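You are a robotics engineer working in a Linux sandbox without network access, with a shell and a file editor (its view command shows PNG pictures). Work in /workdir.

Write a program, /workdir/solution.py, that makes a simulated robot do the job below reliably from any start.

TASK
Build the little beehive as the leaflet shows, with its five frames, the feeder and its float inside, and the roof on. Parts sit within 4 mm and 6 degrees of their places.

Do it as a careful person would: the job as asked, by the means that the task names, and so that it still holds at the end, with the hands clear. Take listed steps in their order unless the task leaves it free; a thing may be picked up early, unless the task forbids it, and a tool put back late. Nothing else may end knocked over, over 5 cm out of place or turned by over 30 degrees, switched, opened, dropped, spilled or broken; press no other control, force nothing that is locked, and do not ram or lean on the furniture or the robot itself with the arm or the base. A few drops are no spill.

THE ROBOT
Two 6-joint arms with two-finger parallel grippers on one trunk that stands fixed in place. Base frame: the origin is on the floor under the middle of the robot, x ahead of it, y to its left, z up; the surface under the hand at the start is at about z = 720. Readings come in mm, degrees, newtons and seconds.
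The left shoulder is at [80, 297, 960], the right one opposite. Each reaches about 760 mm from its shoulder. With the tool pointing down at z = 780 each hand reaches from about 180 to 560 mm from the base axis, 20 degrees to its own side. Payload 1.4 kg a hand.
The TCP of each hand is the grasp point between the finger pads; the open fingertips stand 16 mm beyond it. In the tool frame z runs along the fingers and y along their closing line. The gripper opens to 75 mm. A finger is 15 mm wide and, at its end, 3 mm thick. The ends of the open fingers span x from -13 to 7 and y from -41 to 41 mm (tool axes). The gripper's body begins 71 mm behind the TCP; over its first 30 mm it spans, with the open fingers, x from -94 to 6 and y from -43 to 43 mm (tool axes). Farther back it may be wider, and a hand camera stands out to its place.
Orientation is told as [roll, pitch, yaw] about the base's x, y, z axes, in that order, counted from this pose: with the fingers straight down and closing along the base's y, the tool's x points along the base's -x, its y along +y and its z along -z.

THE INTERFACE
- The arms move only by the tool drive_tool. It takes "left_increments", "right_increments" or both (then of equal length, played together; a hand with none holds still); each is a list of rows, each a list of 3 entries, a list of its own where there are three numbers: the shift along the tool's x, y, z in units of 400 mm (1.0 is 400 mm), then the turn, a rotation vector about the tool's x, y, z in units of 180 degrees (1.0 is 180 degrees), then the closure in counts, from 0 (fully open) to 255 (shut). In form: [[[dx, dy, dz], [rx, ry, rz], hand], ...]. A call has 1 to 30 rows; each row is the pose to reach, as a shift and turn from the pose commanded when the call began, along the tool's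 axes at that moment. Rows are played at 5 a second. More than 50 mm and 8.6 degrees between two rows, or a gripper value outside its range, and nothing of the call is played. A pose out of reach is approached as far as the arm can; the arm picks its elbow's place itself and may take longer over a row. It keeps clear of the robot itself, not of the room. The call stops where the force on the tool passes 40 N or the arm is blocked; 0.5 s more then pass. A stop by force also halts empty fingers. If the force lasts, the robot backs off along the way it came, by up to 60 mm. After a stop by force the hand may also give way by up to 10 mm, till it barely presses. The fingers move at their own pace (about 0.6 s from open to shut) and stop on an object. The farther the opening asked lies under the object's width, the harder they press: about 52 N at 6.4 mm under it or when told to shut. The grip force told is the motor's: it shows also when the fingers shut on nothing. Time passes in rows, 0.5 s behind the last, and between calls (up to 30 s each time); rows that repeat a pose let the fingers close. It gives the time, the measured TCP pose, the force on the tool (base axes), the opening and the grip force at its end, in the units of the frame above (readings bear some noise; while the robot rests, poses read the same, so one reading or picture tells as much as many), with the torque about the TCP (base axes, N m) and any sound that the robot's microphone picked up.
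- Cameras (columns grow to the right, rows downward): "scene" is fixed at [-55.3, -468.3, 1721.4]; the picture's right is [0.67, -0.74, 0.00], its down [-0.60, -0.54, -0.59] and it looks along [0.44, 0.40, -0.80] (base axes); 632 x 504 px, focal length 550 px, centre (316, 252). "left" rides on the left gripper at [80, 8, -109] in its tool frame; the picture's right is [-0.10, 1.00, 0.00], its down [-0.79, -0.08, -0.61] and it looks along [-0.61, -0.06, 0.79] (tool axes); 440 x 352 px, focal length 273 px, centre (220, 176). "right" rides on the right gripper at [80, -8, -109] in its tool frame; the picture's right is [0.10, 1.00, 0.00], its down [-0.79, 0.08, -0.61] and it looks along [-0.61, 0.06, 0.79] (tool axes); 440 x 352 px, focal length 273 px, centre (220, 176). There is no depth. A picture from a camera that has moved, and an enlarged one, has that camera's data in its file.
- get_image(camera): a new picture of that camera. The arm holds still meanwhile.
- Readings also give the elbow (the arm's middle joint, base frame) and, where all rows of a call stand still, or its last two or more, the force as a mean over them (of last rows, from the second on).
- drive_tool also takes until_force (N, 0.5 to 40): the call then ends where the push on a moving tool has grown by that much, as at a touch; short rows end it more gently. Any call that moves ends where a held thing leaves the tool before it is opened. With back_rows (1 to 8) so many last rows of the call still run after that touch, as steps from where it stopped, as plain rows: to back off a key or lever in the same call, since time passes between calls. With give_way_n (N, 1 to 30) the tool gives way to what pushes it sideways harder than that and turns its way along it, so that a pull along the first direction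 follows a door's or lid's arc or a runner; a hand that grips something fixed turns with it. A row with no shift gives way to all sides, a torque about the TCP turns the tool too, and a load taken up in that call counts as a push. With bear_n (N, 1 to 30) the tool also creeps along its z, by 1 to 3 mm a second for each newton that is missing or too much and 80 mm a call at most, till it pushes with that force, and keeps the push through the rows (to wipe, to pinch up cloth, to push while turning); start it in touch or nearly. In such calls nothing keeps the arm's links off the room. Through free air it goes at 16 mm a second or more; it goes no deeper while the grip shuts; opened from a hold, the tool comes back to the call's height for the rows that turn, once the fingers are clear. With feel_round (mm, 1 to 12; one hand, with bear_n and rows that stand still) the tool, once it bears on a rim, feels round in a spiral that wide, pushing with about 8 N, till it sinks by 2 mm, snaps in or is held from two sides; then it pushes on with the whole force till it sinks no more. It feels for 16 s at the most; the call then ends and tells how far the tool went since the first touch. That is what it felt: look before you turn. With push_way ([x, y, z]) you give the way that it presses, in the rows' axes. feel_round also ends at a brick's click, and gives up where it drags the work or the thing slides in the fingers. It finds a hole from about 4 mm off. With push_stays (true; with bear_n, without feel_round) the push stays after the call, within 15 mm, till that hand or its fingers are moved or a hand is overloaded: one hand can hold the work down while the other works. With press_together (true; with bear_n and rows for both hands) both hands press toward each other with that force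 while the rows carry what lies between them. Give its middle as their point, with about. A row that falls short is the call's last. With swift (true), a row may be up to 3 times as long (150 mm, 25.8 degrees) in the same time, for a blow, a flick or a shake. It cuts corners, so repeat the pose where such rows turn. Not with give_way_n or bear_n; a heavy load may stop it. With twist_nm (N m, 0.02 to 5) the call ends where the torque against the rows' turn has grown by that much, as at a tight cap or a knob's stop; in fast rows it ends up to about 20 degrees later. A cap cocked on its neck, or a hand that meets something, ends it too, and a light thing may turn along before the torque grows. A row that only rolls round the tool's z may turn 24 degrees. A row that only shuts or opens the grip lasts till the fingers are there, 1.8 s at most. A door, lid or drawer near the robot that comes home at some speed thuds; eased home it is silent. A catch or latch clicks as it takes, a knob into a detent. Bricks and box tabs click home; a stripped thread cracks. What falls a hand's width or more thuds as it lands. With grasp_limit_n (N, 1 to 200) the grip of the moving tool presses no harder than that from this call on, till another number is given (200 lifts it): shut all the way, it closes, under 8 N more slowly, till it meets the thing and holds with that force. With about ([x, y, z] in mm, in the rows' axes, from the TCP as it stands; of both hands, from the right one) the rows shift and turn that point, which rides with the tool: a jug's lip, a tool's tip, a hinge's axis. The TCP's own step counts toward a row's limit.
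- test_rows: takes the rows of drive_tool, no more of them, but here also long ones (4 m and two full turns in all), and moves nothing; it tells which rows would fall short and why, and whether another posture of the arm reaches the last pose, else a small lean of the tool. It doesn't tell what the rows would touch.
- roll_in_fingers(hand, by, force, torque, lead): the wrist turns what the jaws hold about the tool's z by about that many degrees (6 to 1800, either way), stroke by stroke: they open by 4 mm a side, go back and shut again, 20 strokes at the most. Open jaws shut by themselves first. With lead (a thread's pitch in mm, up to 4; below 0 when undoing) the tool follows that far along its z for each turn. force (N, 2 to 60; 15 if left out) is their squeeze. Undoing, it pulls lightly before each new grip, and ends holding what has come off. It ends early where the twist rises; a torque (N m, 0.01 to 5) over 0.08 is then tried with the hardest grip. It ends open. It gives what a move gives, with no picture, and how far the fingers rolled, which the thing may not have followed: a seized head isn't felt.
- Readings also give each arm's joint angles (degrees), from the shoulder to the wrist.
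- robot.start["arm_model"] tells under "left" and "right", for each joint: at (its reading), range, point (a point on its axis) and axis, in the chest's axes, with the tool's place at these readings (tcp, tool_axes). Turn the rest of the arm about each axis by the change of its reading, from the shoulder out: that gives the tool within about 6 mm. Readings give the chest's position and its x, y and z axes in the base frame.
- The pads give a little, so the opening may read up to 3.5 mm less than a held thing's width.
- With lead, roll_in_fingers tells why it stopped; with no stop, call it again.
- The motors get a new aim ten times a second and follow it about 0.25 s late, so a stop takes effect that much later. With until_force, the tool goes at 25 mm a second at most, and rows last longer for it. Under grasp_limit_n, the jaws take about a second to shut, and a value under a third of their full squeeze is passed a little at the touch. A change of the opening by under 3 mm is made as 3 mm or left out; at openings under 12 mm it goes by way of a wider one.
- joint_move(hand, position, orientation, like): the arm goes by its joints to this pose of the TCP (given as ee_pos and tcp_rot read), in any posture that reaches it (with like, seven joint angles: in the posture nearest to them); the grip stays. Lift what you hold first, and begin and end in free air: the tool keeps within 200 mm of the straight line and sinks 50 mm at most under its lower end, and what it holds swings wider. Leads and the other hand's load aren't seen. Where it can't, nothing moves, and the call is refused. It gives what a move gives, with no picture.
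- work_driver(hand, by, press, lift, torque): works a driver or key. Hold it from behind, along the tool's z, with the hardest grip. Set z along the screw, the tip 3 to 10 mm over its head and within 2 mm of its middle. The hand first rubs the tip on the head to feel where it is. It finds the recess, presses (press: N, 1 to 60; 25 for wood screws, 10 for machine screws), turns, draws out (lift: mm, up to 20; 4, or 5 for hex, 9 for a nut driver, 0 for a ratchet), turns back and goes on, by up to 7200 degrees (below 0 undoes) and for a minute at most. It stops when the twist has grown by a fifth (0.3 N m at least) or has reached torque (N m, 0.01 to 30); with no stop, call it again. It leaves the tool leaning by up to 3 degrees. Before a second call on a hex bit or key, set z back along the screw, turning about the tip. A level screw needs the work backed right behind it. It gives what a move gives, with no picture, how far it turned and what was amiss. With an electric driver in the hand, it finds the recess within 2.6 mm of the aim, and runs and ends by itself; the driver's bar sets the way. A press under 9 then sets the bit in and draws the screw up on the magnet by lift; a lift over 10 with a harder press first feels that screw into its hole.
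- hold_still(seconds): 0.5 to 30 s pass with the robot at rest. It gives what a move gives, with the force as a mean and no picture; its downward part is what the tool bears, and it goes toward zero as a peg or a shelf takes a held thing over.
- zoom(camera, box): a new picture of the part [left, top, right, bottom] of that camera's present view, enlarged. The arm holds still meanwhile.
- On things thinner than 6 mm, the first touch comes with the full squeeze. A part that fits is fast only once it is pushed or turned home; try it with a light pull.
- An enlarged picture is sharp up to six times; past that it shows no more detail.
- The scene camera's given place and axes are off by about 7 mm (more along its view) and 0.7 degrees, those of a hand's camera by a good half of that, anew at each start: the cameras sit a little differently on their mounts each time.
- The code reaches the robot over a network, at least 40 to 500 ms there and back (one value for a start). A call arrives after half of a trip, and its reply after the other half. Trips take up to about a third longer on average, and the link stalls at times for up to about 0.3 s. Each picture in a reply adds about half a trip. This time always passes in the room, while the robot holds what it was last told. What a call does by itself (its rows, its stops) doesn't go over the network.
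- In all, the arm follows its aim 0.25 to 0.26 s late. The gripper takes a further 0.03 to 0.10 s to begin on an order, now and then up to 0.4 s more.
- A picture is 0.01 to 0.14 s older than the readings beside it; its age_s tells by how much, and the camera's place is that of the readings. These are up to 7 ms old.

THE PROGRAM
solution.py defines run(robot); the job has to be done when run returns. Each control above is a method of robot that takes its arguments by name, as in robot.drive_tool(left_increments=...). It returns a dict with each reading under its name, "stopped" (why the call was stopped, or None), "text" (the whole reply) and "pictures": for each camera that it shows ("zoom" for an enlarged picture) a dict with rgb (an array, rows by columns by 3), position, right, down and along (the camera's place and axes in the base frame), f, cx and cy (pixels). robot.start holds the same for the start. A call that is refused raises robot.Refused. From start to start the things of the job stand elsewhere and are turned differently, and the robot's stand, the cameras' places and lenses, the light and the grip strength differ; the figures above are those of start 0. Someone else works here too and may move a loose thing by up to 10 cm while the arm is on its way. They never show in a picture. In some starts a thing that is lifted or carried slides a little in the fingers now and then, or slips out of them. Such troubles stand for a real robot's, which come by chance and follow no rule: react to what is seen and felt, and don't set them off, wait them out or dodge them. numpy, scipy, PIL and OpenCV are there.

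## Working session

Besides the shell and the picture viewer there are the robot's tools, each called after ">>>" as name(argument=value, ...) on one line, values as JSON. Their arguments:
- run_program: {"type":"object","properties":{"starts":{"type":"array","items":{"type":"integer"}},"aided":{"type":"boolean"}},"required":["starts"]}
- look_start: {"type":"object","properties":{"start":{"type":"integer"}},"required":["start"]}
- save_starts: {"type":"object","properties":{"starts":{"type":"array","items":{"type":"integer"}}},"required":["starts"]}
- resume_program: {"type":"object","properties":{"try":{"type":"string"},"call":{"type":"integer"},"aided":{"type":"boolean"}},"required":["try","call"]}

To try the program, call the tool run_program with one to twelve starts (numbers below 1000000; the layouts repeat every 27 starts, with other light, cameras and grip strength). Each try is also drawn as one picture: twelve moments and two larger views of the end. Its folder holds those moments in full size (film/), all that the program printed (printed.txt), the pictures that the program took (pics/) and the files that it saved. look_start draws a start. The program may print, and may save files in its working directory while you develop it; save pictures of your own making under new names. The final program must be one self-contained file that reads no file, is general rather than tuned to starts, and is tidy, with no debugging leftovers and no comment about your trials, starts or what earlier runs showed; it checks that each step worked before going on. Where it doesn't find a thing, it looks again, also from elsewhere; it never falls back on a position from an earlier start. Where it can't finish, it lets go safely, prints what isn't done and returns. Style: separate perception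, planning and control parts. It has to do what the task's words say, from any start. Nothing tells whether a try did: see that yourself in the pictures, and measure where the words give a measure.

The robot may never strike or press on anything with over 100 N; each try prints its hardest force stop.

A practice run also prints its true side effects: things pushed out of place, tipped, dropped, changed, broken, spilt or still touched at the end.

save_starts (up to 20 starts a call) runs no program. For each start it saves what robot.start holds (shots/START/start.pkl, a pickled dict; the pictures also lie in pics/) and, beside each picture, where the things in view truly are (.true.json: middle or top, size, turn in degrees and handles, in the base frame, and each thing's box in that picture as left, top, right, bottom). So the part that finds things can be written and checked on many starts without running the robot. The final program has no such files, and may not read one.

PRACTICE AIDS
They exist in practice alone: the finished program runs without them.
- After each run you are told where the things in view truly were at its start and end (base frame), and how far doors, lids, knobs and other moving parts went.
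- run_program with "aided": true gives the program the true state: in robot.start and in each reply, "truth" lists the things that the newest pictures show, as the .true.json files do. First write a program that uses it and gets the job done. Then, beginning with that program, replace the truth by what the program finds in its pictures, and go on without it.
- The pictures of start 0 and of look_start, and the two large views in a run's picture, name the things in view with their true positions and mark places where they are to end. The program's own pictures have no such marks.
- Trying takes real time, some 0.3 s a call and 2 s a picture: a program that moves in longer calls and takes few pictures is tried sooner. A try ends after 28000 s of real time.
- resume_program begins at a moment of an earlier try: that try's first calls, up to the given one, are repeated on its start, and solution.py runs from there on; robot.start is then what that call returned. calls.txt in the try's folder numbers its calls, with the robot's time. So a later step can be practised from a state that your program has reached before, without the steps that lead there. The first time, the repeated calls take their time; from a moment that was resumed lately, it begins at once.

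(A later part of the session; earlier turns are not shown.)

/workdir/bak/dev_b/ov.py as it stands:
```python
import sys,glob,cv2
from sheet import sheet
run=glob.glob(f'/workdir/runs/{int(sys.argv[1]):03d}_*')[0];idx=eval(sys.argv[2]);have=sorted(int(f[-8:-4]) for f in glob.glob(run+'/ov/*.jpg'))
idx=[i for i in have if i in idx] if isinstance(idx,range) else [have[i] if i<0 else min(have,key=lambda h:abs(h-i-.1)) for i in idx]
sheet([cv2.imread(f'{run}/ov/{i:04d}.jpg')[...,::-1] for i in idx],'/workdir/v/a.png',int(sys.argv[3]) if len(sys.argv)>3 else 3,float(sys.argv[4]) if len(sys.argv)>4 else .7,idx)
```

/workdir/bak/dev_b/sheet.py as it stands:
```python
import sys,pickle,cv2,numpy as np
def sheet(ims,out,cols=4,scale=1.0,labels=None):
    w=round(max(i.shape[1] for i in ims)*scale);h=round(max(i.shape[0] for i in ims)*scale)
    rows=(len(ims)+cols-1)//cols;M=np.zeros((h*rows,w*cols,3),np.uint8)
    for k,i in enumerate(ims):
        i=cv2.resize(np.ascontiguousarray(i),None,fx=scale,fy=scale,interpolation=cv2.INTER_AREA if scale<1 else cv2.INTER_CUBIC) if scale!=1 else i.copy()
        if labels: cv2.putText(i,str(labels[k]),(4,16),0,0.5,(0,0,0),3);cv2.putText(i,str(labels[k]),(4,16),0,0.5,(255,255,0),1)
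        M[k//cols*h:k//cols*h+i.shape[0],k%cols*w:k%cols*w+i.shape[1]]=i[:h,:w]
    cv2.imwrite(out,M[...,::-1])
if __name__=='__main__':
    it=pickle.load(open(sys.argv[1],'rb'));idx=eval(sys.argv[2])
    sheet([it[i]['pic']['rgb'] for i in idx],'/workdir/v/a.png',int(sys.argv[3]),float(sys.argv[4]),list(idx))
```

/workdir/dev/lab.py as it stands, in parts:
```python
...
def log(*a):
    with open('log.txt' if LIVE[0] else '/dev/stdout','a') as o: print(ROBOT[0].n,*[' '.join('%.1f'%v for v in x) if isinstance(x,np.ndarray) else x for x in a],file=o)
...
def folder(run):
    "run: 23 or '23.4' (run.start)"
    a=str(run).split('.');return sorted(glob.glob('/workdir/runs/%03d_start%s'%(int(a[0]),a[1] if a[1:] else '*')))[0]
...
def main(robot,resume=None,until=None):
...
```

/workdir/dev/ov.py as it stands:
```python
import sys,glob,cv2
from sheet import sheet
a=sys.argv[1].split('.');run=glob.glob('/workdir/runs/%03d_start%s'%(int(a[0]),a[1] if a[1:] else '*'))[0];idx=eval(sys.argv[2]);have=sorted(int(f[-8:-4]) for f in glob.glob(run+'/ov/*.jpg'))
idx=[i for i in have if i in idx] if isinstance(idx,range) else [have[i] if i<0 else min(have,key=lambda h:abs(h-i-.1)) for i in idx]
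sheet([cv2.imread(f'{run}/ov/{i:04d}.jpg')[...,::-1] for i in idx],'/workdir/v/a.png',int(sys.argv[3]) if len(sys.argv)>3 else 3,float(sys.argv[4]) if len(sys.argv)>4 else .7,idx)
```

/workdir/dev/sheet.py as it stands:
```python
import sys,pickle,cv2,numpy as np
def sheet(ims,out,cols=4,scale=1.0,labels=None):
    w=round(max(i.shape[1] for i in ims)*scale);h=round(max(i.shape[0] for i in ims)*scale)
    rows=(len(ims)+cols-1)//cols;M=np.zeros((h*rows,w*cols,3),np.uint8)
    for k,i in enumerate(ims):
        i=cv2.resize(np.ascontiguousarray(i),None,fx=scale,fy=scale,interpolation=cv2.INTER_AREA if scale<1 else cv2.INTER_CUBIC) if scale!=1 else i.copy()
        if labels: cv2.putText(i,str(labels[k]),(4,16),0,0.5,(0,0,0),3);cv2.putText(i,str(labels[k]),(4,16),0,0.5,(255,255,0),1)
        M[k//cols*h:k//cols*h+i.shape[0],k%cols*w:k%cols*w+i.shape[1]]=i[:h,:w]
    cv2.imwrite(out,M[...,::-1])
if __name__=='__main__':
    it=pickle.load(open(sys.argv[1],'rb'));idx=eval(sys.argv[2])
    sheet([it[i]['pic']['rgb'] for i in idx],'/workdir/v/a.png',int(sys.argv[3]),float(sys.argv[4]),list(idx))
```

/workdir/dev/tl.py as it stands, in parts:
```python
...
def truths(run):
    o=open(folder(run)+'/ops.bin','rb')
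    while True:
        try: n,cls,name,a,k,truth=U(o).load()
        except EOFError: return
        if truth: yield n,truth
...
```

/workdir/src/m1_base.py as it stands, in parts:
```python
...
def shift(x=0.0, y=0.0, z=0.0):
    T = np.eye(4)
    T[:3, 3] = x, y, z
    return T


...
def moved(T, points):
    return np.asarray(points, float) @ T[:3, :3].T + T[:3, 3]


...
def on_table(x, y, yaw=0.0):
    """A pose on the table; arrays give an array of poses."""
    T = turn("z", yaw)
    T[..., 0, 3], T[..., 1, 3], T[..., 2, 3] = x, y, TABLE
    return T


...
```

```bash
cd /workdir; cat > solution.py <<'E'
import sys; sys.path.insert(0,'/workdir/dev')
from lab import *
def run(robot): main(robot,resume=('34.91',382),until='frame 2')
E
ls runs/034_start91/cp*.pkl | tr '\n' ' '; ls runs/034_start86/cp*.pkl | tr '\n' ' '
```

```text
runs/034_start91/cp0.pkl runs/034_start91/cp124.pkl runs/034_start91/cp172.pkl runs/034_start91/cp217.pkl runs/034_start91/cp277.pkl runs/034_start91/cp325.pkl runs/034_start91/cp350.pkl runs/034_start91/cp382.pkl runs/034_start91/cp433.pkl runs/034_start91/cp475.pkl runs/034_start91/cp49.pkl runs/034_start91/cp511.pkl runs/034_start91/cp553.pkl runs/034_start91/cp595.pkl runs/034_start91/cp629.pkl runs/034_start91/cp666.pkl runs/034_start91/cp739.pkl runs/034_start91/cp770.pkl runs/034_start86/cp0.pkl runs/034_start86/cp132.pkl runs/034_start86/cp181.pkl runs/034_start86/cp219.pkl runs/034_start86/cp258.pkl runs/034_start86/cp304.pkl runs/034_start86/cp329.pkl runs/034_start86/cp360.pkl runs/034_start86/cp449.pkl runs/034_start86/cp488.pkl runs/034_start86/cp525.pkl runs/034_start86/cp565.pkl runs/034_start86/cp59.pkl runs/034_start86/cp604.pkl runs/034_start86/cp638.pkl runs/034_start86/cp667.pkl runs/034_start86/cp697.pkl runs/034_start86/cp731.pkl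 
```

>>> resume_program(try="034_start91", call=382, aided=true)

```text
start 91: the program ran to its end; ended at 665 s after 65 calls; force stops 0; side effects: none; picture: runs/036_start91/film.png
truly, at the start (base frame, mm): hive floor middle [520.0, 43.0, 785.0], turned -83.0 degrees; hive end wall middle [525.0, 430.0, 785.0], turned -90.0 degrees; hive end wall middle [525.0, 393.0, 785.0], turned -90.0 degrees; hive front wall middle [525.0, 349.0, 785.0], turned 0.0 degrees; hive back wall middle [525.0, 296.0, 785.0], turned 0.0 degrees; notched runner middle [525.0, 253.0, 743.0], turned 0.0 degrees; notched runner middle [525.0, 220.0, 743.0], turned 0.0 degrees; comb frame middle [555.0, -122.0, 774.0], turned -90.0 degrees; comb frame middle [555.0, -162.0, 774.0], turned -90.0 degrees; comb frame middle [555.0, -202.0, 774.0], turned -90.0 degrees; comb frame middle [555.0, -242.0, 774.0], turned -90.0 degrees; comb frame middle [555.0, -282.0, 774.0], turned -90.0 degrees; syrup feeder middle [555.0, -322.0, 774.0], turned -90.0 degrees; feeder float middle [335.0, -220.0, 726.0], turned -25.0 degrees; entrance block middle [321.0, 324.0, 735.0], turned 87.0 degrees; crown board middle [456.0, 598.0, 734.0], turned 8.0 degrees
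truly, at the end (base frame, mm): hive floor middle [403.0, 27.0, 785.0], turned -170.0 degrees; hive end wall middle [511.0, 26.0, 792.0], turned -170.0 degrees; hive end wall middle [302.0, -12.0, 792.0], turned -170.0 degrees; hive front wall middle [394.0, 77.0, 792.0], turned 10.0 degrees; hive back wall middle [420.0, -59.0, 792.0], turned -170.0 degrees; notched runner middle [395.0, 72.0, 828.0], turned 10.0 degrees; notched runner middle [419.0, -54.0, 828.0], turned 10.0 degrees; comb frame middle [481.0, 22.0, 794.0], turned 11.0 degrees; comb frame middle [555.0, -162.0, 774.0], turned -90.0 degrees; comb frame middle [555.0, -202.0, 774.0], turned -90.0 degrees; comb frame middle [555.0, -242.0, 774.0], turned -90.0 degrees; comb frame middle [555.0, -282.0, 774.0], turned -90.0 degrees; syrup feeder middle [555.0, -322.0, 774.0], turned -90.0 degrees; feeder float middle [335.0, -220.0, 726.0], turned -25.0 degrees; entrance block middle [391.0, 94.0, 750.0], turned 10.0 degrees; crown board middle [456.0, 598.0, 734.0], turned 8.0 degrees
done
```

```bash
cd /workdir; cat runs/036_start91/log.txt; cat dev/t25.py; cd dev; OMP_NUM_THREADS=1 python3 t25.py 36 91
```

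```text
382 == frame 1 t=0
385 choose runner 1 0.86/295 0.86/302
385 lean runner 1 5.1
392 reach runner 1 -0.5 0.5 0.3 -0.1 0.1 -0.0
395 choose runner 1 0.65/76 0.65/78
395 lean runner 1 0.8
398 choose runner 2 0.52/293 0.77/286
398 lean runner 2 0.1
398 plan frame 1 right 23
400 watch left 0.51 best 0.49 scene 1.61
406 reach frame 1 -0.2 0.2 -0.9 -0.2 -0.2 0.0
409 in hand 13.0 0.3 0.0 -0.8 0.1 0.0 -0.0
418 align 2.5 0.4 -1.8 -0.0 -0.1 0.6 0.15
421 align 1.1 -0.6 -2.7 -0.3 -0.3 0.3 0.14
424 align 0.8 0.4 1.4 0.0 -0.2 -0.0 0.13
427 pushed 0.5 1.1 68.1 0.1 -0.2 -0.1
430 align 1.5 -2.2 5.1 -0.5 -0.4 -0.1 0.14
433 align 0.3 0.3 1.4 0.1 -0.2 -0.1 0.13
436 pushed -1.0 -0.8 2.4 -0.1 0.2 -0.1
439 down 0.9 -1.4 0.3 -0.2 -0.4 0.2
443 choose frame 1 0.70/502 0.70/513
443 placed 0.8 -2.6 0.2 -0.5 -0.2 0.8
443 TRUE frame 1 -0.9 -0.6 0.3 1.0 0.0
443 == frame 2 t=93
"t25.py RUN starts: true tilt of the runners in the hive over time"
from tl import *
for st in sys.argv[2:]:
    out={}
    for n,truth in truths(sys.argv[1]+'.'+st):
        if not [u for u in truth if u['name']=='hive floor']: continue
        for k in ('runner 1','runner 2'):
            v=true_place(None,STEP[k],truth)
            if v is not None and np.linalg.norm(v[:3])<8: out.setdefault(k,[]).append((n,v[4]))
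    L=open(folder(sys.argv[1]+'.'+st)+'/log.txt').read().split('\n')
    print(st,[l.split()[0] for l in L if '== frame' in l or '== feeder' in l or '== crown' in l])
    for k,o in out.items():
        o=[x for i,x in enumerate(o) if i==0 or i==len(o)-1 or x[1]!=o[i-1][1]]
        print('  ',k,' '.join('%d:%.0f'%x for x in o))
91 ['382', '443']
   runner 1 385:6 395:0 439:1 443:0
   runner 2 385:0 439:1 443:0
```

```bash
cd /workdir; cat dev/t28.py; awk '$1>=530 && $1<=625' runs/034_start85/log.txt; cd dev; OMP_NUM_THREADS=1 python3 t28.py 34.85 feeder float "frame 5" "runner 1" "runner 2" "back wall" "front wall"
```

```text
"t28.py RUN.START part...: true offsets (hive axes) of parts over time, when they change"
from tl import *
for k in sys.argv[2:]:
    last=None;out=[]
    for n,truth in truths(sys.argv[1]):
        F=[u for u in truth if u['name']=='hive floor']
        if not F: continue
        v=true_place(None,STEP[k],truth)
        if v is not None and np.linalg.norm(v[:3])<6 and (last is None or np.abs(v-last)[:2].max()>.9): out.append('%d:(%.1f %.1f)'%(n,*v[:2]));last=v
    print(k,*out)
530 reach feeder 1.7 -0.1 -0.4 -0.0 -0.0 0.2
532 reach feeder -0.7 0.2 0.2 -0.0 -0.2 -0.1
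535 in hand 21.1 -0.5 -0.2 0.1 -0.1 -0.3 0.2
543 align -1.7 -0.3 1.6 -0.3 0.3 -0.0 0.15
546 pushed -0.8 -0.4 66.9 -0.1 0.1 0.1
549 align 0.5 0.1 -1.5 0.2 -0.1 0.1 0.15
552 pushed 1.2 -0.0 3.8 -0.2 -0.2 0.0
555 down 1.6 -0.6 0.8 -0.4 -0.2 0.0
559 choose feeder 0.83/455 0.83/454
559 placed 1.5 -1.1 0.4 -0.3 -0.1 -0.5
559 TRUE feeder 0.5 1.6 0.2 0.0 0.0
559 == float t=1156
559 plan float left 15
561 watch right 0.48 best 0.44 scene 0.79
567 reach float -0.0 0.1 0.4 0.1 0.1 -0.2
570 in hand 10.9 0.7 0.1 1.9 0.0 0.5 -0.0
580 align -0.8 -0.5 1.1 -0.2 -0.0 0.4 0.16
584 align -0.6 -1.5 0.6 -0.6 -0.1 0.1 0.14
588 align -0.6 -1.5 0.3 -0.6 0.0 0.2 0.12
592 align -0.6 -1.4 0.2 -0.4 0.4 0.1 0.11
596 align -0.5 1.3 0.3 0.3 0.1 -0.2 0.11
600 choose float 0.72/35 0.31/305
600 placed 1.2 -0.4 1.0 0.8 0.1 -2.0
600 TRUE float -1.4 0.4 -0.0 -1.0 0.0
600 == crown board t=1261
600 site 1 432.6 144.2 -94.3 []
600 plan crown board left 94
600 watch right 0.38 best 0.31 scene 0.57
607 reach crown board 0.0 -0.8 -0.4 0.1 -0.0 0.1
610 in hand 13.7 0.6 0.1 0.1 -0.1 0.0 0.2
619 align 2.3 0.6 -1.2 0.2 -0.3 0.0 0.45
622 align 0.1 0.3 0.2 0.3 -0.3 -0.1 0.47
625 pushed 0.7 -0.4 -0.5 0.1 -0.0 -0.1
feeder 552:(0.5 1.6) 555:(0.4 2.6) 559:(0.5 1.6) 580:(1.5 1.6) 584:(4.5 1.9) 596:(0.4 2.6) 600:(-2.6 2.3)
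float 600:(-1.4 0.4) 655:(-1.5 1.4)
frame 5 517:(0.4 0.9) 524:(-0.6 0.8) 600:(-1.6 0.8)
runner 1 286:(-0.2 -1.1) 290:(0.8 -1.0) 318:(-0.1 -2.0) 333:(-0.3 -0.1) 375:(-0.2 -1.1) 405:(-0.3 -0.1) 409:(-0.2 -1.1) 438:(0.7 0.0) 520:(-0.3 -0.1) 588:(0.7 0.0) 600:(-2.3 -0.2)
runner 2 314:(0.9 0.1) 371:(0.8 1.1) 375:(0.9 0.1) 405:(0.8 1.1) 409:(0.9 0.1) 438:(0.8 1.1) 552:(-0.1 1.0) 592:(0.8 1.1) 600:(-2.1 0.8) 628:(-1.1 0.9)
back wall 176:(0.3 -0.5) 192:(-0.7 -0.6) 290:(0.3 -0.5) 318:(-0.7 -0.6) 600:(-1.7 -0.7) 663:(-1.8 0.3) 699:(-1.7 -0.7) 702:(-1.8 0.3)
front wall 216:(0.4 0.5) 222:(0.5 -0.5) 318:(0.4 0.5) 600:(-1.6 0.4) 632:(-0.6 0.5)
```

```bash
cd /workdir; cat src/m2_shapes.py
```

```text
from m1_base import *

# ======================================================================================
# Shapes of the kit and of the robot: unions of boxes. A part's origin is the middle of its
# foot, x runs along it, z is up. The hive's front is its -y side.
# ======================================================================================

# Colour of a top and of a side face as (red - green, blue - green, brightness), all logarithmic
# and counted from the table's colour, and the spread of the first two.
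MATERIALS = {
    "table": ((0, 0, 0), (0, 0, -0.5), 0.045),
    "white": ((-0.04, 0.03, 0.33), (0, -0.02, -0.22), 0.05),
    "blue": ((-0.35, 0.34, -0.19), (-0.28, 0.30, -0.67), 0.08),
    "wood": ((0.31, -0.23, -0.35), (0.34, -0.28, -0.72), 0.06),
    "pine": ((0.15, -0.35, 0.07), (0.19, -0.39, -0.54), 0.065),
    "cork": ((0.21, -0.31, 0.0), (0.24, -0.35, -0.55), 0.065),
    "comb": ((0.33, -0.84, -1.0), (0.33, -0.84, -1.3), 0.16),
    "green": ((-0.52, -0.30, -0.26), (-0.49, -0.38, -1.04), 0.11),
    "felt": ((-0.26, -0.11, -0.41), (-0.25, -0.11, -0.56), 0.055),
    "red": ((0.74, -0.05, -0.25), (0.75, -0.09, -0.65), 0.11),
    "steel": ((-0.05, 0.08, 0.1), (0.10, -0.07, -0.7), 0.13),
    "paint": ((-0.05, 0.11, -0.6), (-0.05, 0.11, -1.1), 0.07),
    "robot": ((-0.05, 0.09, -0.8), (-0.05, 0.09, -1.1), 0.07),
}
MATERIAL = {name: k for k, name in enumerate(MATERIALS)}
COLOUR = np.array([m[:2] for m in MATERIALS.values()], np.float32)
COLOUR_SPREAD = np.array([m[2] for m in MATERIALS.values()], np.float32)
SAMPLE_STEP = 1.5


class Shape:
    """Boxes, and samples of the edges that a camera can see on them."""

    def __init__(self, boxes, lines=None):
        corners = np.array([b[:3] for b in boxes], float)
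        self.low, self.high = corners.min(2), corners.max(2)
        self.material = np.array([MATERIAL[b[3]] for b in boxes])
        self.bounds = np.array([self.low.min(0), self.high.max(0)])
        self.middle = self.bounds.mean(0)
        self.corners = np.array(list(itertools.product(*self.bounds.T)))
        runs = list(self._box_edges()) if lines is None else [self._line(*line) for line in lines]
        runs = [run for run in runs if len(run[0])]
        self.points = np.concatenate([run[0] for run in runs] + [np.zeros((0, 3))])
        self.along = np.concatenate([np.tile(run[1], (len(run[0]), 1)) for run in runs] + [np.zeros((0, 3))])
        self.edge = np.repeat(np.arange(len(runs)), [len(run[0]) for run in runs]).astype(int)

    @staticmethod
    def _line(a, b):
        a, b = np.array(a, float), np.array(b, float)
        length = np.linalg.norm(b - a)
        count = max(1, round(length / SAMPLE_STEP))
        return a + np.outer((np.arange(count) + 0.5) / count, b - a), (b - a) / length

    def _box_edges(self):
        """The stretches of the boxes' edges where the surface of the union bends."""
        for low, high in zip(self.low, self.high):
            for axis, su, sv in itertools.product(range(3), (-1, 1), (-1, 1)):
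                u, v = np.eye(3)[(axis + 1) % 3] * su, np.eye(3)[(axis + 2) % 3] * sv
                start = np.where(u + v > 0, high, low)
                points, along = self._line(start, np.where(np.arange(3) == axis, high, start))
                beside, other, across = (self.distance(points + 0.05 * d) <= 0 for d in (u - v, v - u, u + v))
                convex, concave = ~(beside | other | across), across & (beside != other)
                rounding = 0.15 * (u + v) * convex[:, None]
                yield (points - rounding)[convex | concave], along

    def distance(self, points):
        """Distance of points from the shape, below zero inside."""
        out = np.maximum(self.low - points[:, None], points[:, None] - self.high)
        return (np.linalg.norm(np.maximum(out, 0), axis=2) + np.minimum(out.max(2), 0)).min(1)


def block(half_x, half_y, z, material):
    return [((-half_x, half_x), (-half_y, half_y), z, material)]


def mirrored(boxes, axes):
    for axis in axes:
        k = "xy".index(axis)
        boxes = boxes + [b[:k] + ((-b[k][0], -b[k][1]),) + b[k + 1:] for b in boxes]
    return boxes


def ring(radius, z, sides=24):
    rim = moved_ring(radius, z, sides)
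    return list(zip(rim, np.roll(rim, 1, axis=0)))


def moved_ring(radius, z, sides):
    return turn("z", np.arange(sides) * 360 / sides)[:, :3] @ [radius, 0, z, 1]


def disc(radius, z, material):
    return [b for a in np.arange(9, 90, 12) * DEG for b in block(radius * np.cos(a), radius * np.sin(a), z, material)]


FLOOR_TOP, POST_TOP, WALL_HEIGHT = 14.7, 129.7, 115.0
END_WALL_X, LONG_WALL_Y, SLOT_Y = 106.3, 76.3, 12.05
LEDGE_TOP, SLOT_BOTTOM, NOTCH_BOTTOM, LUG_BOTTOM = 87.9, 78.2, 20.0, 85.5


def floor_boxes():
    z = (FLOOR_TOP, POST_TOP)
    post = [((101.3, 117), (71.3, 87), z, "wood"), ((95.4, 101.3), (81.7, 87), z, "wood"),
            ((111.7, 117), (65.4, 71.3), z, "wood"), ((95.4, 100.7), (65.4, 70.7), z, "wood")]
    holder = [((40.6, 47.9), (-101, -83.5), (FLOOR_TOP, 30.3), "wood"),
              ((34.3, 40.6), (-101, -95.9), (FLOOR_TOP, 30.3), "wood")]
    landing = [((-70, 70), (-125.2, -87), (0, FLOOR_TOP), "wood")]
    return block(117, 87, (0, FLOOR_TOP), "wood") + landing + mirrored(post, "xy") + mirrored(holder, "x")


def long_wall_boxes(material):
    z = (67.9, LEDGE_TOP)
    ledge = [((-92.5, 92.5), (-9.9, -5), z, "pine"), ((-92.5, 92.5), (-18, -14.2), z, "pine"),
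             ((-90.7, 90.7), (-14.2, -9.9), (z[0], SLOT_BOTTOM), "pine")]
    return block(99, 5, (0, WALL_HEIGHT), material) + ledge + mirrored([((90.7, 92.5), (-14.2, -9.9), z, "pine")], "x")


def runner_boxes():
    teeth = [((max(-90, x - 7.2), min(90, x + 7.2)), (-1.9, 1.9), (NOTCH_BOTTOM, 30), "steel") for x in range(-90, 91, 30)]
    return block(90, 1.9, (0, NOTCH_BOTTOM), "steel") + teeth


SHAPES = {
    "floor": Shape(floor_boxes()),
    "end wall": Shape(block(69, 5, (0, WALL_HEIGHT), "white")),
    "back wall": Shape(long_wall_boxes("white")),
    "front wall": Shape(long_wall_boxes("blue")),
    "entrance block": Shape(block(40, 6, (8.6, 30), "red") + mirrored([((10.2, 40), (-6, 6), (0, 8.6), "red")], "x")),
    "runner": Shape(runner_boxes()),
    "frame": Shape(block(69, 7, (LUG_BOTTOM, 93), "pine") + block(49, 1.5, (6, LUG_BOTTOM), "comb") + block(49, 7, (-0.5, 6), "pine")
                   + mirrored([((49, 55), (-10, 10), (-0.5, 84.6), "pine")], "x")),
    "feeder": Shape(block(52, 8, (0, 4), "green") + mirrored([((-54.3, 54.3), (8, 11), (0, 92.8), "green")], "y")
                    + mirrored([((52, 54.3), (-8, 8), (0, 92.8), "green"), ((54.3, 69), (-7, 7), (LUG_BOTTOM, 92.8), "green")], "x")),
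    "float": Shape(block(48, 6, (0, 12), "pine")),
    "crown board": Shape(block(116, 86, (5.2, 11.2), "pine") + mirrored([((43.2, 56.8), (-60, 60), (11.2, 28), "wood")], "x")),
    "cork": Shape(disc(17, (11, 24), "cork") + disc(12, (0, 11), "cork"), ring(16.8, 23.9) + ring(16.8, 11.3)),
    "roof": Shape(block(127, 97, (0, 48.5), "felt") + block(90, 9, (48.5, 68), "wood")),
    "wall rack": Shape([((-113, 113), (-13.7, 141.3), (0, 35.5), "wood")]),
    "runner rack": Shape([((-104, 104), (-10.5, 44), (0, 17.5), "wood")]),
    "frame rack": Shape([((-69, 69), (-220.4, 18.7), (0, 17.3), "wood")]),
}

# How far a part strays in its seat (standard deviations: mm along, and degrees about, its axes).
PLAY = {
    "end wall": ((1.2, 0.3, 0.1), (0.25, 0.1, 0.2)), "back wall": ((1.2, 0.3, 0.1), (0.25, 0.1, 0.2)),
    "front wall": ((1.2, 0.3, 0.1), (0.25, 0.1, 0.2)), "entrance block": ((0.5, 0.9, 0.1), (0.5, 0.1, 0.8)),
    "runner": ((0.4, 0.3, 0.15), (1.0, 0.1, 0.1)), "frame": ((1.4, 0.6, 0.2), (0.4, 0.1, 0.5)),
    "feeder": ((1.4, 0.6, 0.2), (0.4, 0.1, 0.5)), "float": ((2.5, 1.2, 1), (0.5, 0.5, 1)),
    "crown board": ((1, 1, 0.2), (0.1, 0.1, 0.5)), "cork": ((0.7, 0.7, 0.5), (0.5, 0.5, 0.5)), "roof": ((2, 2, 0.5), (0.2, 0.2, 1)),
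}

# What stands in each rack: name, kind and the place of its slot.
RACKS = {
    "wall rack": [("back wall", "back wall", 0), ("front wall", "front wall", 53.1),
                  ("end wall 1", "end wall", 90.3), ("end wall 2", "end wall", 127.4)],
    "runner rack": [("runner 1", "runner", 0), ("runner 2", "runner", 33)],
    "frame rack": [(f"frame {k + 1}", "frame", -40.05 * k) for k in range(5)] + [("feeder", "feeder", -200.25)],
}
RACK_SEAT = 8.0
# Counted from the runner rack: the bench's front edge, its ends, and the space that is left to the leaflet and the props.
BENCH_FRONT, BENCH_ENDS = -250.0, (-925.0, 565.0)
BACKDROP = Shape([((125 + 0.45 * z, 600), (-560, 60), (z, z + 50), "table") for z in range(0, 300, 50)]
                 + [((230, 600), (-900, -560), (0, 300), "table")], [])
SMALL = ("entrance block", "float", "cork")
LOOSE = ("floor", "roof", "crown board") + SMALL
KIND = {name: kind for slots in RACKS.values() for name, kind, _ in slots} | {name: name for name in LOOSE}


def finger_thickness(height):
    return 3.2 + 0.21 * height if height < 28 else min(30.0, 9.1 + 0.5 * (height - 28))


def finger_shape(sign):
    """A finger in tool axes, counted from its pad: a stack of boxes, with its straight edges as lines."""
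    heights = (0, 2, 4, 7, 10, 14, 18, 23, 28, 35, 43, 52, 61, 75, 87)
    boxes = [((-6.5 - 0.95 * (a + b) / 2 if b <= 61 else -94, 6.5), (0, sign * finger_thickness((a + b) / 2)),
              (16 - b, 16 - a), "robot") for a, b in zip(heights, heights[1:])]
    return Shape(boxes, [])


FINGERS = {sign: finger_shape(sign) for sign in (-1, 1)}
PALM = Shape([((-94, 9), (-44, 44), (-105, -62), "robot"), ((-80, -8), (-36, 36), (-200, -105), "robot"),
              ((-150, -80), (-36, 36), (-200, -130), "robot"), ((-14, 72), (-10, 10), (-136, -116), "robot"),
              ((68, 102), (-24, 24), (-138, -103), "robot")], [])
LINKS = {1: Shape([((-40, 40), (-45, 45), (-45, UPPER_ARM + 40), "robot")], []),
         2: Shape([((-100, 35), (-45, 45), (-40, 60), "robot"), ((-92, -28), (-36, 36), (60, FOREARM + 35), "robot")], []),
         3: Shape([((-45, 45), (-45, 45), (-35, WRIST + 35), "robot")], [])}
PLATFORM_FRONT = 163.0
PLATFORM_BOX = [((-80, PLATFORM_FRONT), (-428, 428), (796, 859), "paint")]
PLATFORM = Shape(PLATFORM_BOX, [])
PLATFORM_EDGE = Shape(PLATFORM_BOX, [((PLATFORM_FRONT, -400, 858.9), (PLATFORM_FRONT, 400, 858.9))])
POSTS = Shape([((-72, -18), (-27, 27), (860, 1500), "robot")] + mirrored([((10, 110), (250, 350), (860, 1000), "robot")], "y"), [])
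TRUNK = [(PLATFORM, np.eye(4)), (POSTS, np.eye(4))]


def hand_shapes(tool, opening):
    return [(PALM, tool)] + [(FINGERS[sign], tool @ shift(0, sign * opening / 2, 0)) for sign in (-1, 1)]
```

```bash
cd /workdir/dev; cat tl.py | head -30; cat > t29.py <<'E'
"t29.py RUN starts: the float and the feeder in the hive's axes while the float goes in"
from tl import *
for st in sys.argv[2:]:
    run=sys.argv[1]+'.'+st
    L=open(folder(run)+'/log.txt').read().split('\n')
    a=[int(l.split()[0]) for l in L if '== float' in l][0];b=[int(l.split()[0]) for l in L if '== crown' in l][0]
    print(st,[l for l in L if 'plan float' in l or ('in hand' in l and a<int(l.split()[0])<b)])
    Fl=None
    for n,truth in truths(run):
        F=[u for u in truth if u['name']=='hive floor'];Fl=F[0] if F else Fl
        if not a<=n<=b: continue
        T=on_table(*Fl['centre'][:2],Fl['yaw'])@shift(0,19.1,0)
        row=[]
        for nm in ('feeder float','syrup feeder'):
            u=[u for u in truth if u['name']==nm]
            if u:
                p=moved(inv(T),u[0]['centre'])
                if np.linalg.norm(p[:2]-(75,0))<15: row.append('%s %.1f %.1f %.1f tilt %.0f'%(nm[-6:],p[0]-75,p[1],p[2]-(6 if nm=='feeder float' else -46.4),u[0]['tilt']))
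        if len(row)==2: print('  ',n,*row,sep='   ')
E
OMP_NUM_THREADS=1 python3 t29.py 34 81 82 83 84 85 86 87 88 89 91 92 93
```

```text
"tl.py RUN word [first last] [base]: true poses (hive axes) of things whose name has the word, when they change"
from lab import *
class U(pickle.Unpickler):
    def persistent_load(s,p): return None
def truths(run):
    o=open(folder(run)+'/ops.bin','rb')
    while True:
        try: n,cls,name,a,k,truth=U(o).load()
        except EOFError: return
        if truth: yield n,truth
if __name__=='__main__':
  for run in sys.argv[1].split(','):
    lim=[int(x) for x in sys.argv[3:] if x.isdigit()] or [0,10**9];last=[];F=None;out=[];base='base' in sys.argv
    for n,truth in truths(run):
        F=([u for u in truth if u['name']=='hive floor'] or [F])[0]
        if not lim[0]<=n<=lim[1] or F is None: continue
        T=np.eye(4) if base else on_table(*F['centre'][:2],F['yaw'])@shift(0,19.1,0)
        for u in truth:
            p=moved(inv(T),u['centre'])
            if sys.argv[2] in u['name'] and (base or np.abs(p[:2]).max()<200):
                v=np.r_[p,(u['yaw']-(0 if base else F['yaw'])+90)%180-90,u['tilt']];near=[k for k,w in enumerate(last) if np.linalg.norm(w[:3]-p)<12]
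                if near and np.abs(last[near[0]]-v).max()<1.6: continue
                if near: last[near[0]]=v
                else: last.append(v)
                out.append('%d:(%.0f %.0f %.0f y%.0f t%.0f)'%(n,*v))
    print(run,*out)
81 ['703 plan float left 32', '714 in hand 10.9 1.5 0.0 -1.5 0.0 0.2 0.0']
     719    float -1.7 -1.4 143.0 tilt 0   feeder -1.2 -0.5 120.4 tilt 0
     723    float -0.8 0.4 117.0 tilt 0   feeder -1.2 -0.5 120.4 tilt 0
     727    float 0.6 -1.4 116.0 tilt 1   feeder -1.2 -0.5 120.4 tilt 0
     731    float -0.3 -1.0 119.0 tilt 1   feeder -1.2 -0.5 120.4 tilt 0
     735    float -0.3 -1.0 32.0 tilt 0   feeder -1.2 -0.5 120.4 tilt 0
82 ['623 plan float right 17', '634 in hand 10.9 1.5 0.2 1.5 0.2 -0.2 0.0']
     640    float 1.1 0.9 141.0 tilt 1   feeder -0.9 -0.2 120.4 tilt 0
     644    float 0.1 -0.1 119.0 tilt 0   feeder -1.8 -1.2 120.4 tilt 0
     648    float 0.1 -0.1 32.0 tilt 0   feeder -1.8 -1.2 120.4 tilt 0
83 ['631 plan float right 8', '641 in hand 10.8 0.3 0.3 0.2 0.1 -0.4 0.1']
     646    float -1.7 -4.4 142.0 tilt 0   feeder 0.3 -1.4 120.4 tilt 0
     650    float -1.7 -0.4 120.0 tilt 1   feeder 0.3 -1.4 120.4 tilt 0
     654    float 0.4 0.6 119.0 tilt 1   feeder 0.3 -1.4 120.4 tilt 0
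     658    float 1.4 0.6 32.0 tilt 0   feeder 1.3 -0.4 120.4 tilt 0
84 ['605 plan float right 40', '619 in hand 10.8 0.7 0.3 0.4 0.0 -0.2 0.3']
     623    float -2.9 1.5 140.0 tilt 0   feeder -1.6 1.9 120.4 tilt 0
     626    float 1.5 -0.9 116.0 tilt 2   feeder -0.7 1.4 120.4 tilt 0
     629    float 0.2 0.9 119.0 tilt 2   feeder -0.7 1.4 120.4 tilt 0
     632    float 0.2 0.9 32.0 tilt 0   feeder -0.7 1.4 120.4 tilt 0
85 ['559 plan float left 15', '570 in hand 10.9 0.7 0.1 1.9 0.0 0.5 -0.0']
     576    float -0.3 -0.5 144.0 tilt 0   feeder 0.5 1.6 120.4 tilt 0
     580    float -1.5 1.4 119.0 tilt 0   feeder 1.5 1.6 121.4 tilt 2
     584    float -1.5 1.4 119.0 tilt 0   feeder 4.5 1.9 121.4 tilt 6
     588    float -1.5 1.4 119.0 tilt 0   feeder 7.5 2.2 122.4 tilt 9
     592    float -1.5 1.4 119.0 tilt 1   feeder 7.5 2.2 122.4 tilt 9
     596    float 0.5 1.6 119.0 tilt 1   feeder 0.4 2.6 120.4 tilt 0
     600    float -1.4 0.4 32.0 tilt 0   feeder -2.6 2.3 120.4 tilt 0
86 ['638 plan float right 3', '648 in hand 10.9 0.2 0.1 -0.9 -0.1 -0.3 0.1']
     652    float -0.8 0.2 143.0 tilt 0   feeder -1.4 -1.7 120.4 tilt 0
     655    float -0.1 -1.0 120.0 tilt 0   feeder -1.4 -1.7 120.4 tilt 0
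     658    float -0.4 -2.0 119.0 tilt 0   feeder -1.4 -1.7 120.4 tilt 0
     661    float 0.8 -1.3 118.0 tilt 0   feeder -1.4 -1.7 120.4 tilt 0
     664    float 0.2 -0.1 118.0 tilt 0   feeder -1.4 -1.7 120.4 tilt 0
     667    float 0.2 -0.1 32.0 tilt 0   feeder -1.4 -1.7 120.4 tilt 0
87 ['575 plan float right 28', '585 in hand 11.0 0.5 -0.1 -0.4 0.0 0.4 -0.0']
     590    float -1.0 0.8 143.0 tilt 0   feeder -1.6 -0.0 120.4 tilt 0
     594    float -0.9 -0.6 121.0 tilt 0   feeder -1.6 -0.0 120.4 tilt 0
     598    float -0.2 0.1 118.0 tilt 0   feeder -1.6 -0.0 120.4 tilt 0
     602    float -0.9 -0.6 118.0 tilt 1   feeder -1.6 -0.0 120.4 tilt 0
     606    float -0.9 -0.6 32.0 tilt 0   feeder -1.6 -0.0 120.4 tilt 0
88 ['594 plan float right 5', '605 in hand 10.9 0.1 0.2 0.5 -0.0 -0.5 0.0']
     610    float 1.0 0.8 142.0 tilt 0   feeder -1.1 0.0 120.4 tilt 0
     614    float -2.0 1.2 119.0 tilt 0   feeder -1.1 0.0 120.4 tilt 0
     618    float -1.0 1.0 118.0 tilt 1   feeder -1.1 0.0 120.4 tilt 0
     622    float -1.0 1.0 32.0 tilt 0   feeder -1.1 0.0 120.4 tilt 0
89 ['666 in hand 10.9 -2.7 -0.5 -2.9 -0.3 4.7 0.4', '672 plan float right 6', '683 in hand 10.6 2.0 0.2 -1.4 0.1 0.3 0.1']
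     688    float 1.9 0.2 142.0 tilt 0   feeder 0.9 0.0 120.4 tilt 0
     692    float -1.0 -0.3 120.0 tilt 0   feeder 0.9 0.0 121.4 tilt 1
     696    float 0.1 -1.1 118.0 tilt 0   feeder 0.9 0.0 120.4 tilt 0
     700    float -0.9 -1.3 120.0 tilt 0   feeder 0.9 0.0 121.4 tilt 1
     704    float -0.9 -1.3 118.0 tilt 0   feeder 0.9 0.0 120.4 tilt 0
     708    float 1.1 -1.0 117.0 tilt 0   feeder 0.9 0.0 120.4 tilt 0
     712    float 1.1 -1.0 32.0 tilt 0   feeder 0.9 0.0 120.4 tilt 0
91 ['629 plan float right 6', '641 in hand 10.8 0.9 0.1 -1.0 0.1 0.1 0.1']
     646    float -0.7 -0.7 142.0 tilt 1   feeder -0.9 -1.7 120.4 tilt 0
     650    float -0.7 -0.7 118.0 tilt 0   feeder -0.9 -1.7 120.4 tilt 0
     654    float -0.5 0.3 117.0 tilt 0   feeder -0.9 -1.7 120.4 tilt 0
     658    float 0.5 0.1 119.0 tilt 1   feeder -0.9 -1.7 120.4 tilt 0
     662    float -0.7 -0.7 119.0 tilt 1   feeder -0.9 -1.7 120.4 tilt 0
     666    float -0.7 -0.7 32.0 tilt 0   feeder -0.9 -1.7 120.4 tilt 0
92 ['559 plan float right 8', '569 in hand 10.8 -0.2 0.6 0.5 0.3 -0.0 0.2']
     574    float -0.1 -0.8 144.0 tilt 1   feeder -0.2 1.2 120.4 tilt 0
     578    float -0.2 1.2 119.0 tilt 1   feeder -0.2 1.2 120.4 tilt 0
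     582    float 0.8 0.2 118.0 tilt 1   feeder -5.3 1.8 122.4 tilt 7
     586    float -0.2 1.2 120.0 tilt 1   feeder -1.2 1.1 121.4 tilt 1
     590    float -0.1 -0.8 118.0 tilt 1   feeder -0.2 1.2 120.4 tilt 0
     594    float -1.4 3.1 32.0 tilt 0   feeder -1.2 1.1 120.4 tilt 0
93 ['580 plan float right 6', '590 in hand 11.0 0.5 0.3 0.1 0.2 0.2 0.3']
     594    float -0.0 -0.9 142.0 tilt 0   feeder -0.8 -0.4 120.4 tilt 0
     597    float -0.8 -0.4 118.0 tilt 1   feeder -0.8 -0.4 120.4 tilt 0
     600    float -0.3 0.5 117.0 tilt 1   feeder -3.6 -0.9 121.4 tilt 4
     603    float -1.7 0.2 119.0 tilt 1   feeder -1.4 -1.2 120.4 tilt 0
     606    float -0.0 -0.9 117.0 tilt 1   feeder -1.4 -1.2 120.4 tilt 0
     609    float -3.6 -0.9 32.0 tilt 0   feeder -3.1 -0.1 120.4 tilt 0
```

```bash
cd /workdir; awk '$1>=573 && $1<=601' runs/034_start85/looks.txt | cut -c1-200; awk '$1>=597 && $1<=610' runs/034_start93/looks.txt | grep drive| cut -c1-200; cd dev; OMP_NUM_THREADS=1 python3 ov.py 34.85 "[586,587,590,591,594,595]" 3 0.8
```

```text
573 drive left 2 [423.6, 68.0, 884.2] [-0.2, -0.4, 1.3] 10.9  []
574 left camera 273 back wall:0.73/64 end wall 1:0.91/77 runner 1:0.88/52 frame rack:0.93/40 frame 1:0.80/15 frame 2:0.88/58 frame 3:0.89/113 frame 4:0.80/114 frame 5:0.70/128 feeder:0.63/91 floor:0.6
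575 right camera 1060 back wall:0.87/51 front wall:0.72/61 end wall 1:0.90/135 end wall 2:0.91/73 runner 1:0.76/26 runner 2:0.75/63 frame 1:0.78/72 frame 2:0.87/31 frame 3:0.79/30 frame 4:0.87/110 fra
576 scene camera 3038 back wall:0.86/58 front wall:0.81/93 end wall 1:0.91/186 end wall 2:0.86/21 runner 1:0.86/40 runner 2:0.78/91 frame rack:0.91/25 frame 1:0.74/36 frame 3:0.85/102 frame 4:0.84/116
577 drive left 5 [425.8, 68.0, 859.5] [0.4, -1.4, 3.4] 10.9  []
578 left camera 273 back wall:0.80/52 end wall 1:0.86/92 runner 1:0.86/40 runner 2:0.80/29 frame rack:0.93/41 frame 2:0.91/41 frame 3:0.91/107 frame 4:0.87/142 frame 5:0.70/164 feeder:0.64/107 floor:0
579 right camera 1051 back wall:0.83/53 front wall:0.78/43 end wall 1:0.89/139 end wall 2:0.92/49 runner 1:0.77/35 runner 2:0.74/58 frame 1:0.72/61 frame 2:0.88/61 frame 3:0.83/69 frame 4:0.86/78 fram
580 scene camera 3038 back wall:0.83/45 front wall:0.77/96 end wall 1:0.91/202 runner 1:0.88/28 runner 2:0.78/76 frame rack:0.91/39 frame 1:0.83/74 frame 2:0.79/33 frame 3:0.90/31 frame 4:0.84/103 fra
581 drive left 4 [425.6, 68.9, 858.9] [0.0, -0.4, 4.1] 10.9  []
582 left camera 273 back wall:0.80/53 end wall 1:0.90/85 runner 1:0.87/39 runner 2:0.74/35 frame rack:0.93/42 frame 2:0.90/40 frame 3:0.91/112 frame 4:0.86/141 frame 5:0.72/155 feeder:0.64/100 floor:0
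583 right camera 1053 back wall:0.83/52 front wall:0.77/43 end wall 1:0.90/141 end wall 2:0.91/49 runner 1:0.75/34 runner 2:0.76/60 frame 1:0.77/62 frame 2:0.89/62 frame 3:0.84/67 frame 4:0.84/80 fram
584 scene camera 3038 back wall:0.86/45 front wall:0.79/94 end wall 1:0.90/199 runner 1:0.83/27 runner 2:0.78/80 frame rack:0.91/38 frame 1:0.84/74 frame 2:0.80/34 frame 3:0.92/36 frame 4:0.83/104 fra
585 drive left 4 [425.2, 68.4, 858.5] [3.4, -0.6, 5.1] 10.9  []
586 left camera 273 back wall:0.74/54 end wall 1:0.88/87 runner 1:0.87/38 runner 2:0.74/38 frame rack:0.93/42 frame 2:0.89/40 frame 3:0.89/112 frame 4:0.87/143 frame 5:0.72/154 feeder:0.62/93 floor:0.
587 right camera 1051 back wall:0.84/52 front wall:0.77/43 end wall 1:0.89/140 end wall 2:0.91/47 runner 1:0.71/35 runner 2:0.76/57 frame 1:0.76/61 frame 2:0.88/62 frame 3:0.83/69 frame 4:0.86/77 fram
588 scene camera 3038 back wall:0.85/46 front wall:0.79/96 end wall 1:0.91/202 runner 1:0.86/28 runner 2:0.78/80 frame rack:0.91/39 frame 1:0.83/68 frame 2:0.80/33 frame 3:0.92/33 frame 4:0.84/102 fra
589 drive left 4 [425.0, 67.9, 858.5] [2.2, -2.0, 6.3] 10.9  []
590 left camera 273 back wall:0.76/54 end wall 1:0.88/84 runner 1:0.87/40 runner 2:0.76/42 frame rack:0.93/41 frame 2:0.88/37 frame 3:0.90/108 frame 4:0.84/145 frame 5:0.72/151 feeder:0.57/94 floor:0.
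591 right camera 1048 back wall:0.87/51 front wall:0.76/43 end wall 1:0.88/142 end wall 2:0.91/48 runner 1:0.81/38 runner 2:0.74/56 frame 1:0.72/62 frame 2:0.88/61 frame 3:0.81/68 frame 4:0.83/80 fram
592 scene camera 3038 back wall:0.83/47 front wall:0.80/94 end wall 1:0.91/202 runner 1:0.85/29 runner 2:0.77/79 frame rack:0.91/39 frame 1:0.84/69 frame 2:0.84/32 frame 3:0.90/37 frame 4:0.83/102 fra
593 drive left 4 [425.0, 66.1, 858.6] [0.7, -0.1, 4.5] 10.9  []
594 left camera 273 back wall:0.83/49 end wall 1:0.89/82 runner 1:0.88/38 runner 2:0.78/35 frame rack:0.93/43 frame 2:0.87/35 frame 3:0.91/96 frame 4:0.86/143 frame 5:0.73/158 feeder:0.57/112 floor:0.
595 right camera 1046 back wall:0.85/51 front wall:0.72/43 end wall 1:0.89/140 end wall 2:0.90/47 runner 1:0.71/33 runner 2:0.74/56 frame 1:0.72/63 frame 2:0.88/61 frame 3:0.82/68 frame 4:0.84/78 fram
596 scene camera 3038 back wall:0.85/41 front wall:0.79/93 end wall 1:0.90/203 runner 1:0.87/26 runner 2:0.77/77 frame rack:0.90/41 frame 1:0.85/69 frame 2:0.77/32 frame 3:0.91/35 frame 4:0.84/102 fra
597 drive left 11 [421.8, 64.9, 893.7] [-0.4, -0.5, -2.1] 21.1  []
598 left camera 273 back wall:0.70/88 end wall 1:0.85/65 runner 1:0.81/66 frame rack:0.80/49 frame 1:0.76/6 frame 2:0.89/53 frame 3:0.89/103 frame 4:0.77/110 frame 5:0.70/121 feeder:0.41/161 floor:0.7
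599 right camera 1046 back wall:0.88/64 front wall:0.75/42 end wall 1:0.80/148 end wall 2:0.87/56 runner 1:0.76/49 runner 2:0.74/56 frame 1:0.81/70 frame 2:0.87/83 frame 3:0.86/102 frame 4:0.86/111 fr
600 scene camera 3038 back wall:0.84/57 front wall:0.78/99 end wall 1:0.50/202 runner 1:0.80/39 runner 2:0.70/90 frame rack:0.90/41 frame 1:0.54/21 frame 2:0.87/15 frame 3:0.83/108 frame 4:0.82/114 fr
601 drive left 3 [422.2, 65.2, 895.0] [2.6, -1.8, -1.5] 33.9  []
598 drive right 4 [275.3, 106.4, 861.9] [2.3, 3.7, 2.2] 11.0  []
601 drive right 4 [276.2, 108.0, 863.9] [-0.6, 0.5, 1.1] 11.0  []
604 drive right 4 [275.1, 107.1, 862.0] [0.6, 2.3, 1.1] 11.0  []
607 drive right 11 [276.9, 104.5, 898.7] [0.5, 1.5, -1.2] 21.0  []
610 drive right 3 [276.8, 104.7, 899.8] [-0.4, 0.8, -1.0] 74.8  []
```

View /workdir/v/a.png

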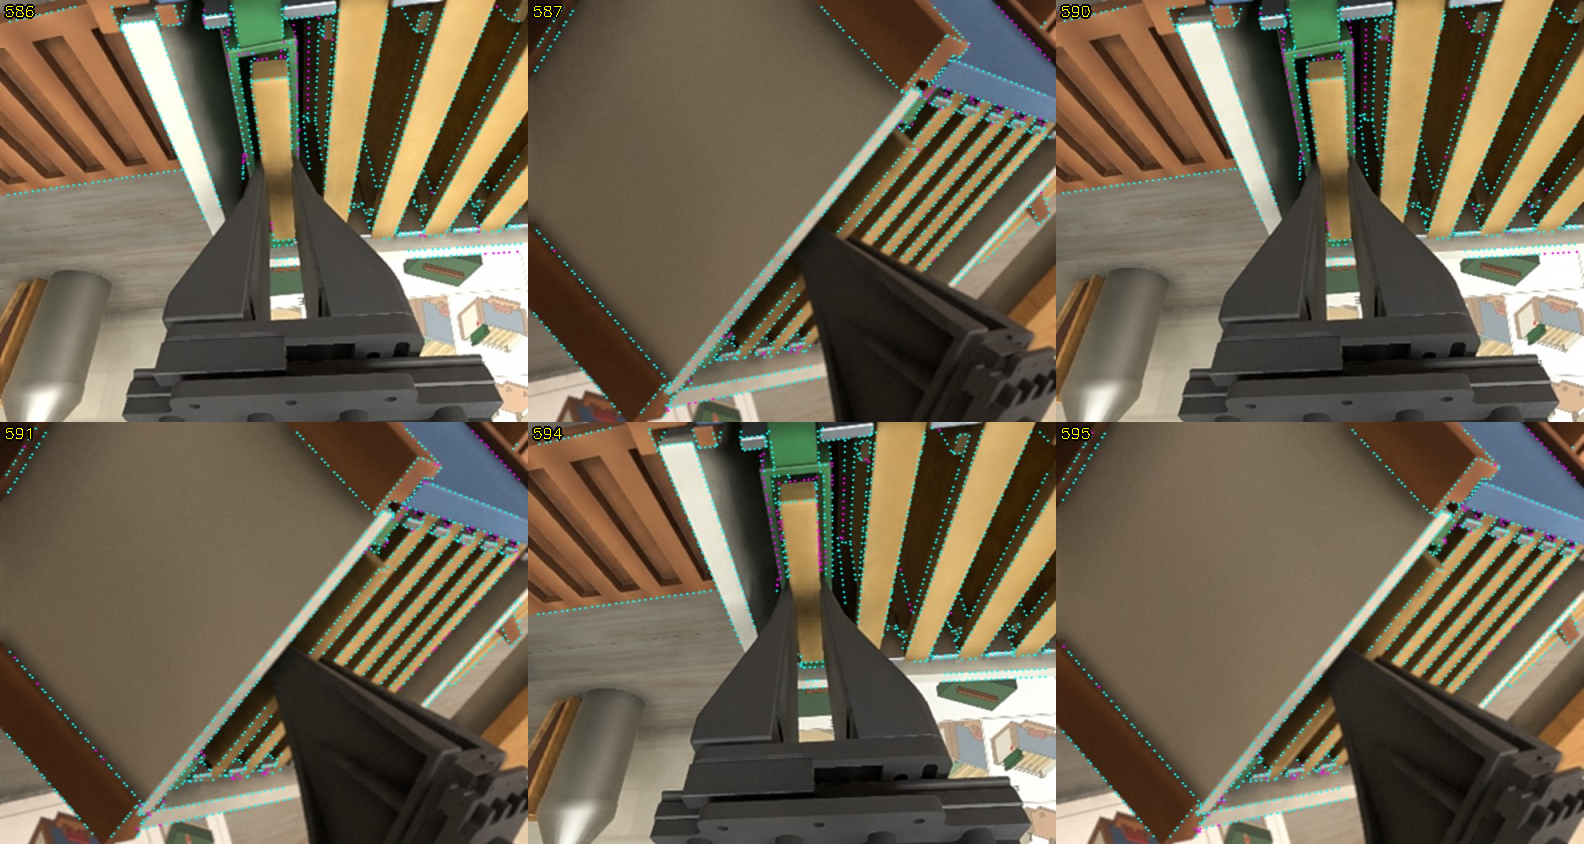

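```bash
cd /workdir/dev; cat > t30.py <<'E'
from tl import *
run=sys.argv[1];want=[int(a) for a in sys.argv[2:]]
for n,truth in truths(run):
    if n in want:
        seen=set()
        print(n)
        for u in truth:
            k=(u['name'],tuple(u['centre']))
            if k in seen or u['centre'][2]<745: continue
            seen.add(k);print('   ',u['name'],u['centre'],u['yaw'],u['tilt'])
E
OMP_NUM_THREADS=1 python3 t30.py 34.85 596 600;OMP_NUM_THREADS=1 python3 t30.py 34.93 606 609;  OMP_NUM_THREADS=1 python3 ov.py 34.85 "[594,598,596,600]" 2 1.0
```

```text
596
    hive floor [415.0, 146.0, 785.0] -95.0 0
    hive end wall [444.0, 250.0, 792.0] -94.0 0
    hive end wall [427.0, 39.0, 792.0] -95.0 0
    hive front wall [365.0, 150.0, 792.0] 85.0 0
    hive back wall [503.0, 139.0, 792.0] -95.0 0
    notched runner [371.0, 149.0, 828.0] -94.0 4
    notched runner [498.0, 138.0, 828.0] 86.0 0
    comb frame [441.0, 218.0, 794.0] -95.0 0
    comb frame [439.0, 189.0, 794.0] -95.0 0
    comb frame [437.0, 159.0, 794.0] -95.0 0
    comb frame [434.0, 129.0, 794.0] -95.0 0
    comb frame [431.0, 100.0, 794.0] -95.0 0
    syrup feeder [430.0, 69.0, 794.0] -95.0 0
    feeder float [429.0, 69.0, 845.0] -95.0 1
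    entrance block [346.0, 152.0, 750.0] 85.0 0
600
    hive floor [415.0, 146.0, 785.0] -95.0 0
    hive end wall [444.0, 250.0, 792.0] -94.0 0
    hive end wall [427.0, 39.0, 792.0] -95.0 0
    hive front wall [365.0, 152.0, 792.0] 85.0 0
    hive back wall [503.0, 140.0, 792.0] -95.0 0
    notched runner [371.0, 152.0, 828.0] -94.0 3
    notched runner [498.0, 141.0, 828.0] 85.0 0
    comb frame [441.0, 221.0, 794.0] -94.0 0
    comb frame [439.0, 190.0, 794.0] -95.0 0
    comb frame [437.0, 161.0, 794.0] -95.0 0
    comb frame [434.0, 131.0, 794.0] -95.0 0
    comb frame [431.0, 101.0, 794.0] -95.0 0
    syrup feeder [430.0, 72.0, 794.0] -95.0 0
    feeder float [428.0, 71.0, 758.0] -96.0 0
    entrance block [346.0, 152.0, 750.0] 85.0 0
606
    hive floor [326.0, 163.0, 785.0] -146.0 0
    hive end wall [425.0, 205.0, 792.0] -146.0 0
    hive end wall [249.0, 88.0, 792.0] -146.0 0
    hive front wall [300.0, 206.0, 792.0] 34.0 0
    hive back wall [376.0, 90.0, 792.0] -146.0 0
    notched runner [303.0, 201.0, 828.0] 34.0 0
    notched runner [373.0, 94.0, 828.0] 34.0 0
    comb frame [401.0, 189.0, 794.0] -147.0 0
    comb frame [376.0, 172.0, 794.0] -147.0 0
    comb frame [351.0, 156.0, 794.0] -147.0 0
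    comb frame [325.0, 141.0, 794.0] 33.0 0
    comb frame [301.0, 123.0, 794.0] 33.0 0
    syrup feeder [275.0, 107.0, 794.0] 33.0 0
    feeder float [274.0, 106.0, 843.0] 33.0 1
    entrance block [289.0, 219.0, 750.0] 34.0 0
609
    hive floor [326.0, 163.0, 785.0] -146.0 0
    hive end wall [425.0, 205.0, 792.0] -146.0 0
    hive end wall [249.0, 88.0, 792.0] -146.0 0
    hive front wall [300.0, 206.0, 792.0] 34.0 0
    hive back wall [377.0, 90.0, 792.0] -146.0 0
    notched runner [303.0, 202.0, 828.0] 34.0 0
    notched runner [374.0, 95.0, 828.0] 34.0 0
    comb frame [402.0, 189.0, 794.0] -147.0 0
    comb frame [377.0, 172.0, 794.0] -146.0 0
    comb frame [352.0, 157.0, 794.0] -147.0 0
    comb frame [326.0, 141.0, 794.0] 33.0 0
    comb frame [301.0, 124.0, 794.0] 33.0 0
    syrup feeder [277.0, 107.0, 794.0] 34.0 0
    feeder float [277.0, 108.0, 758.0] 35.0 0
    entrance block [289.0, 219.0, 750.0] 34.0 0
```

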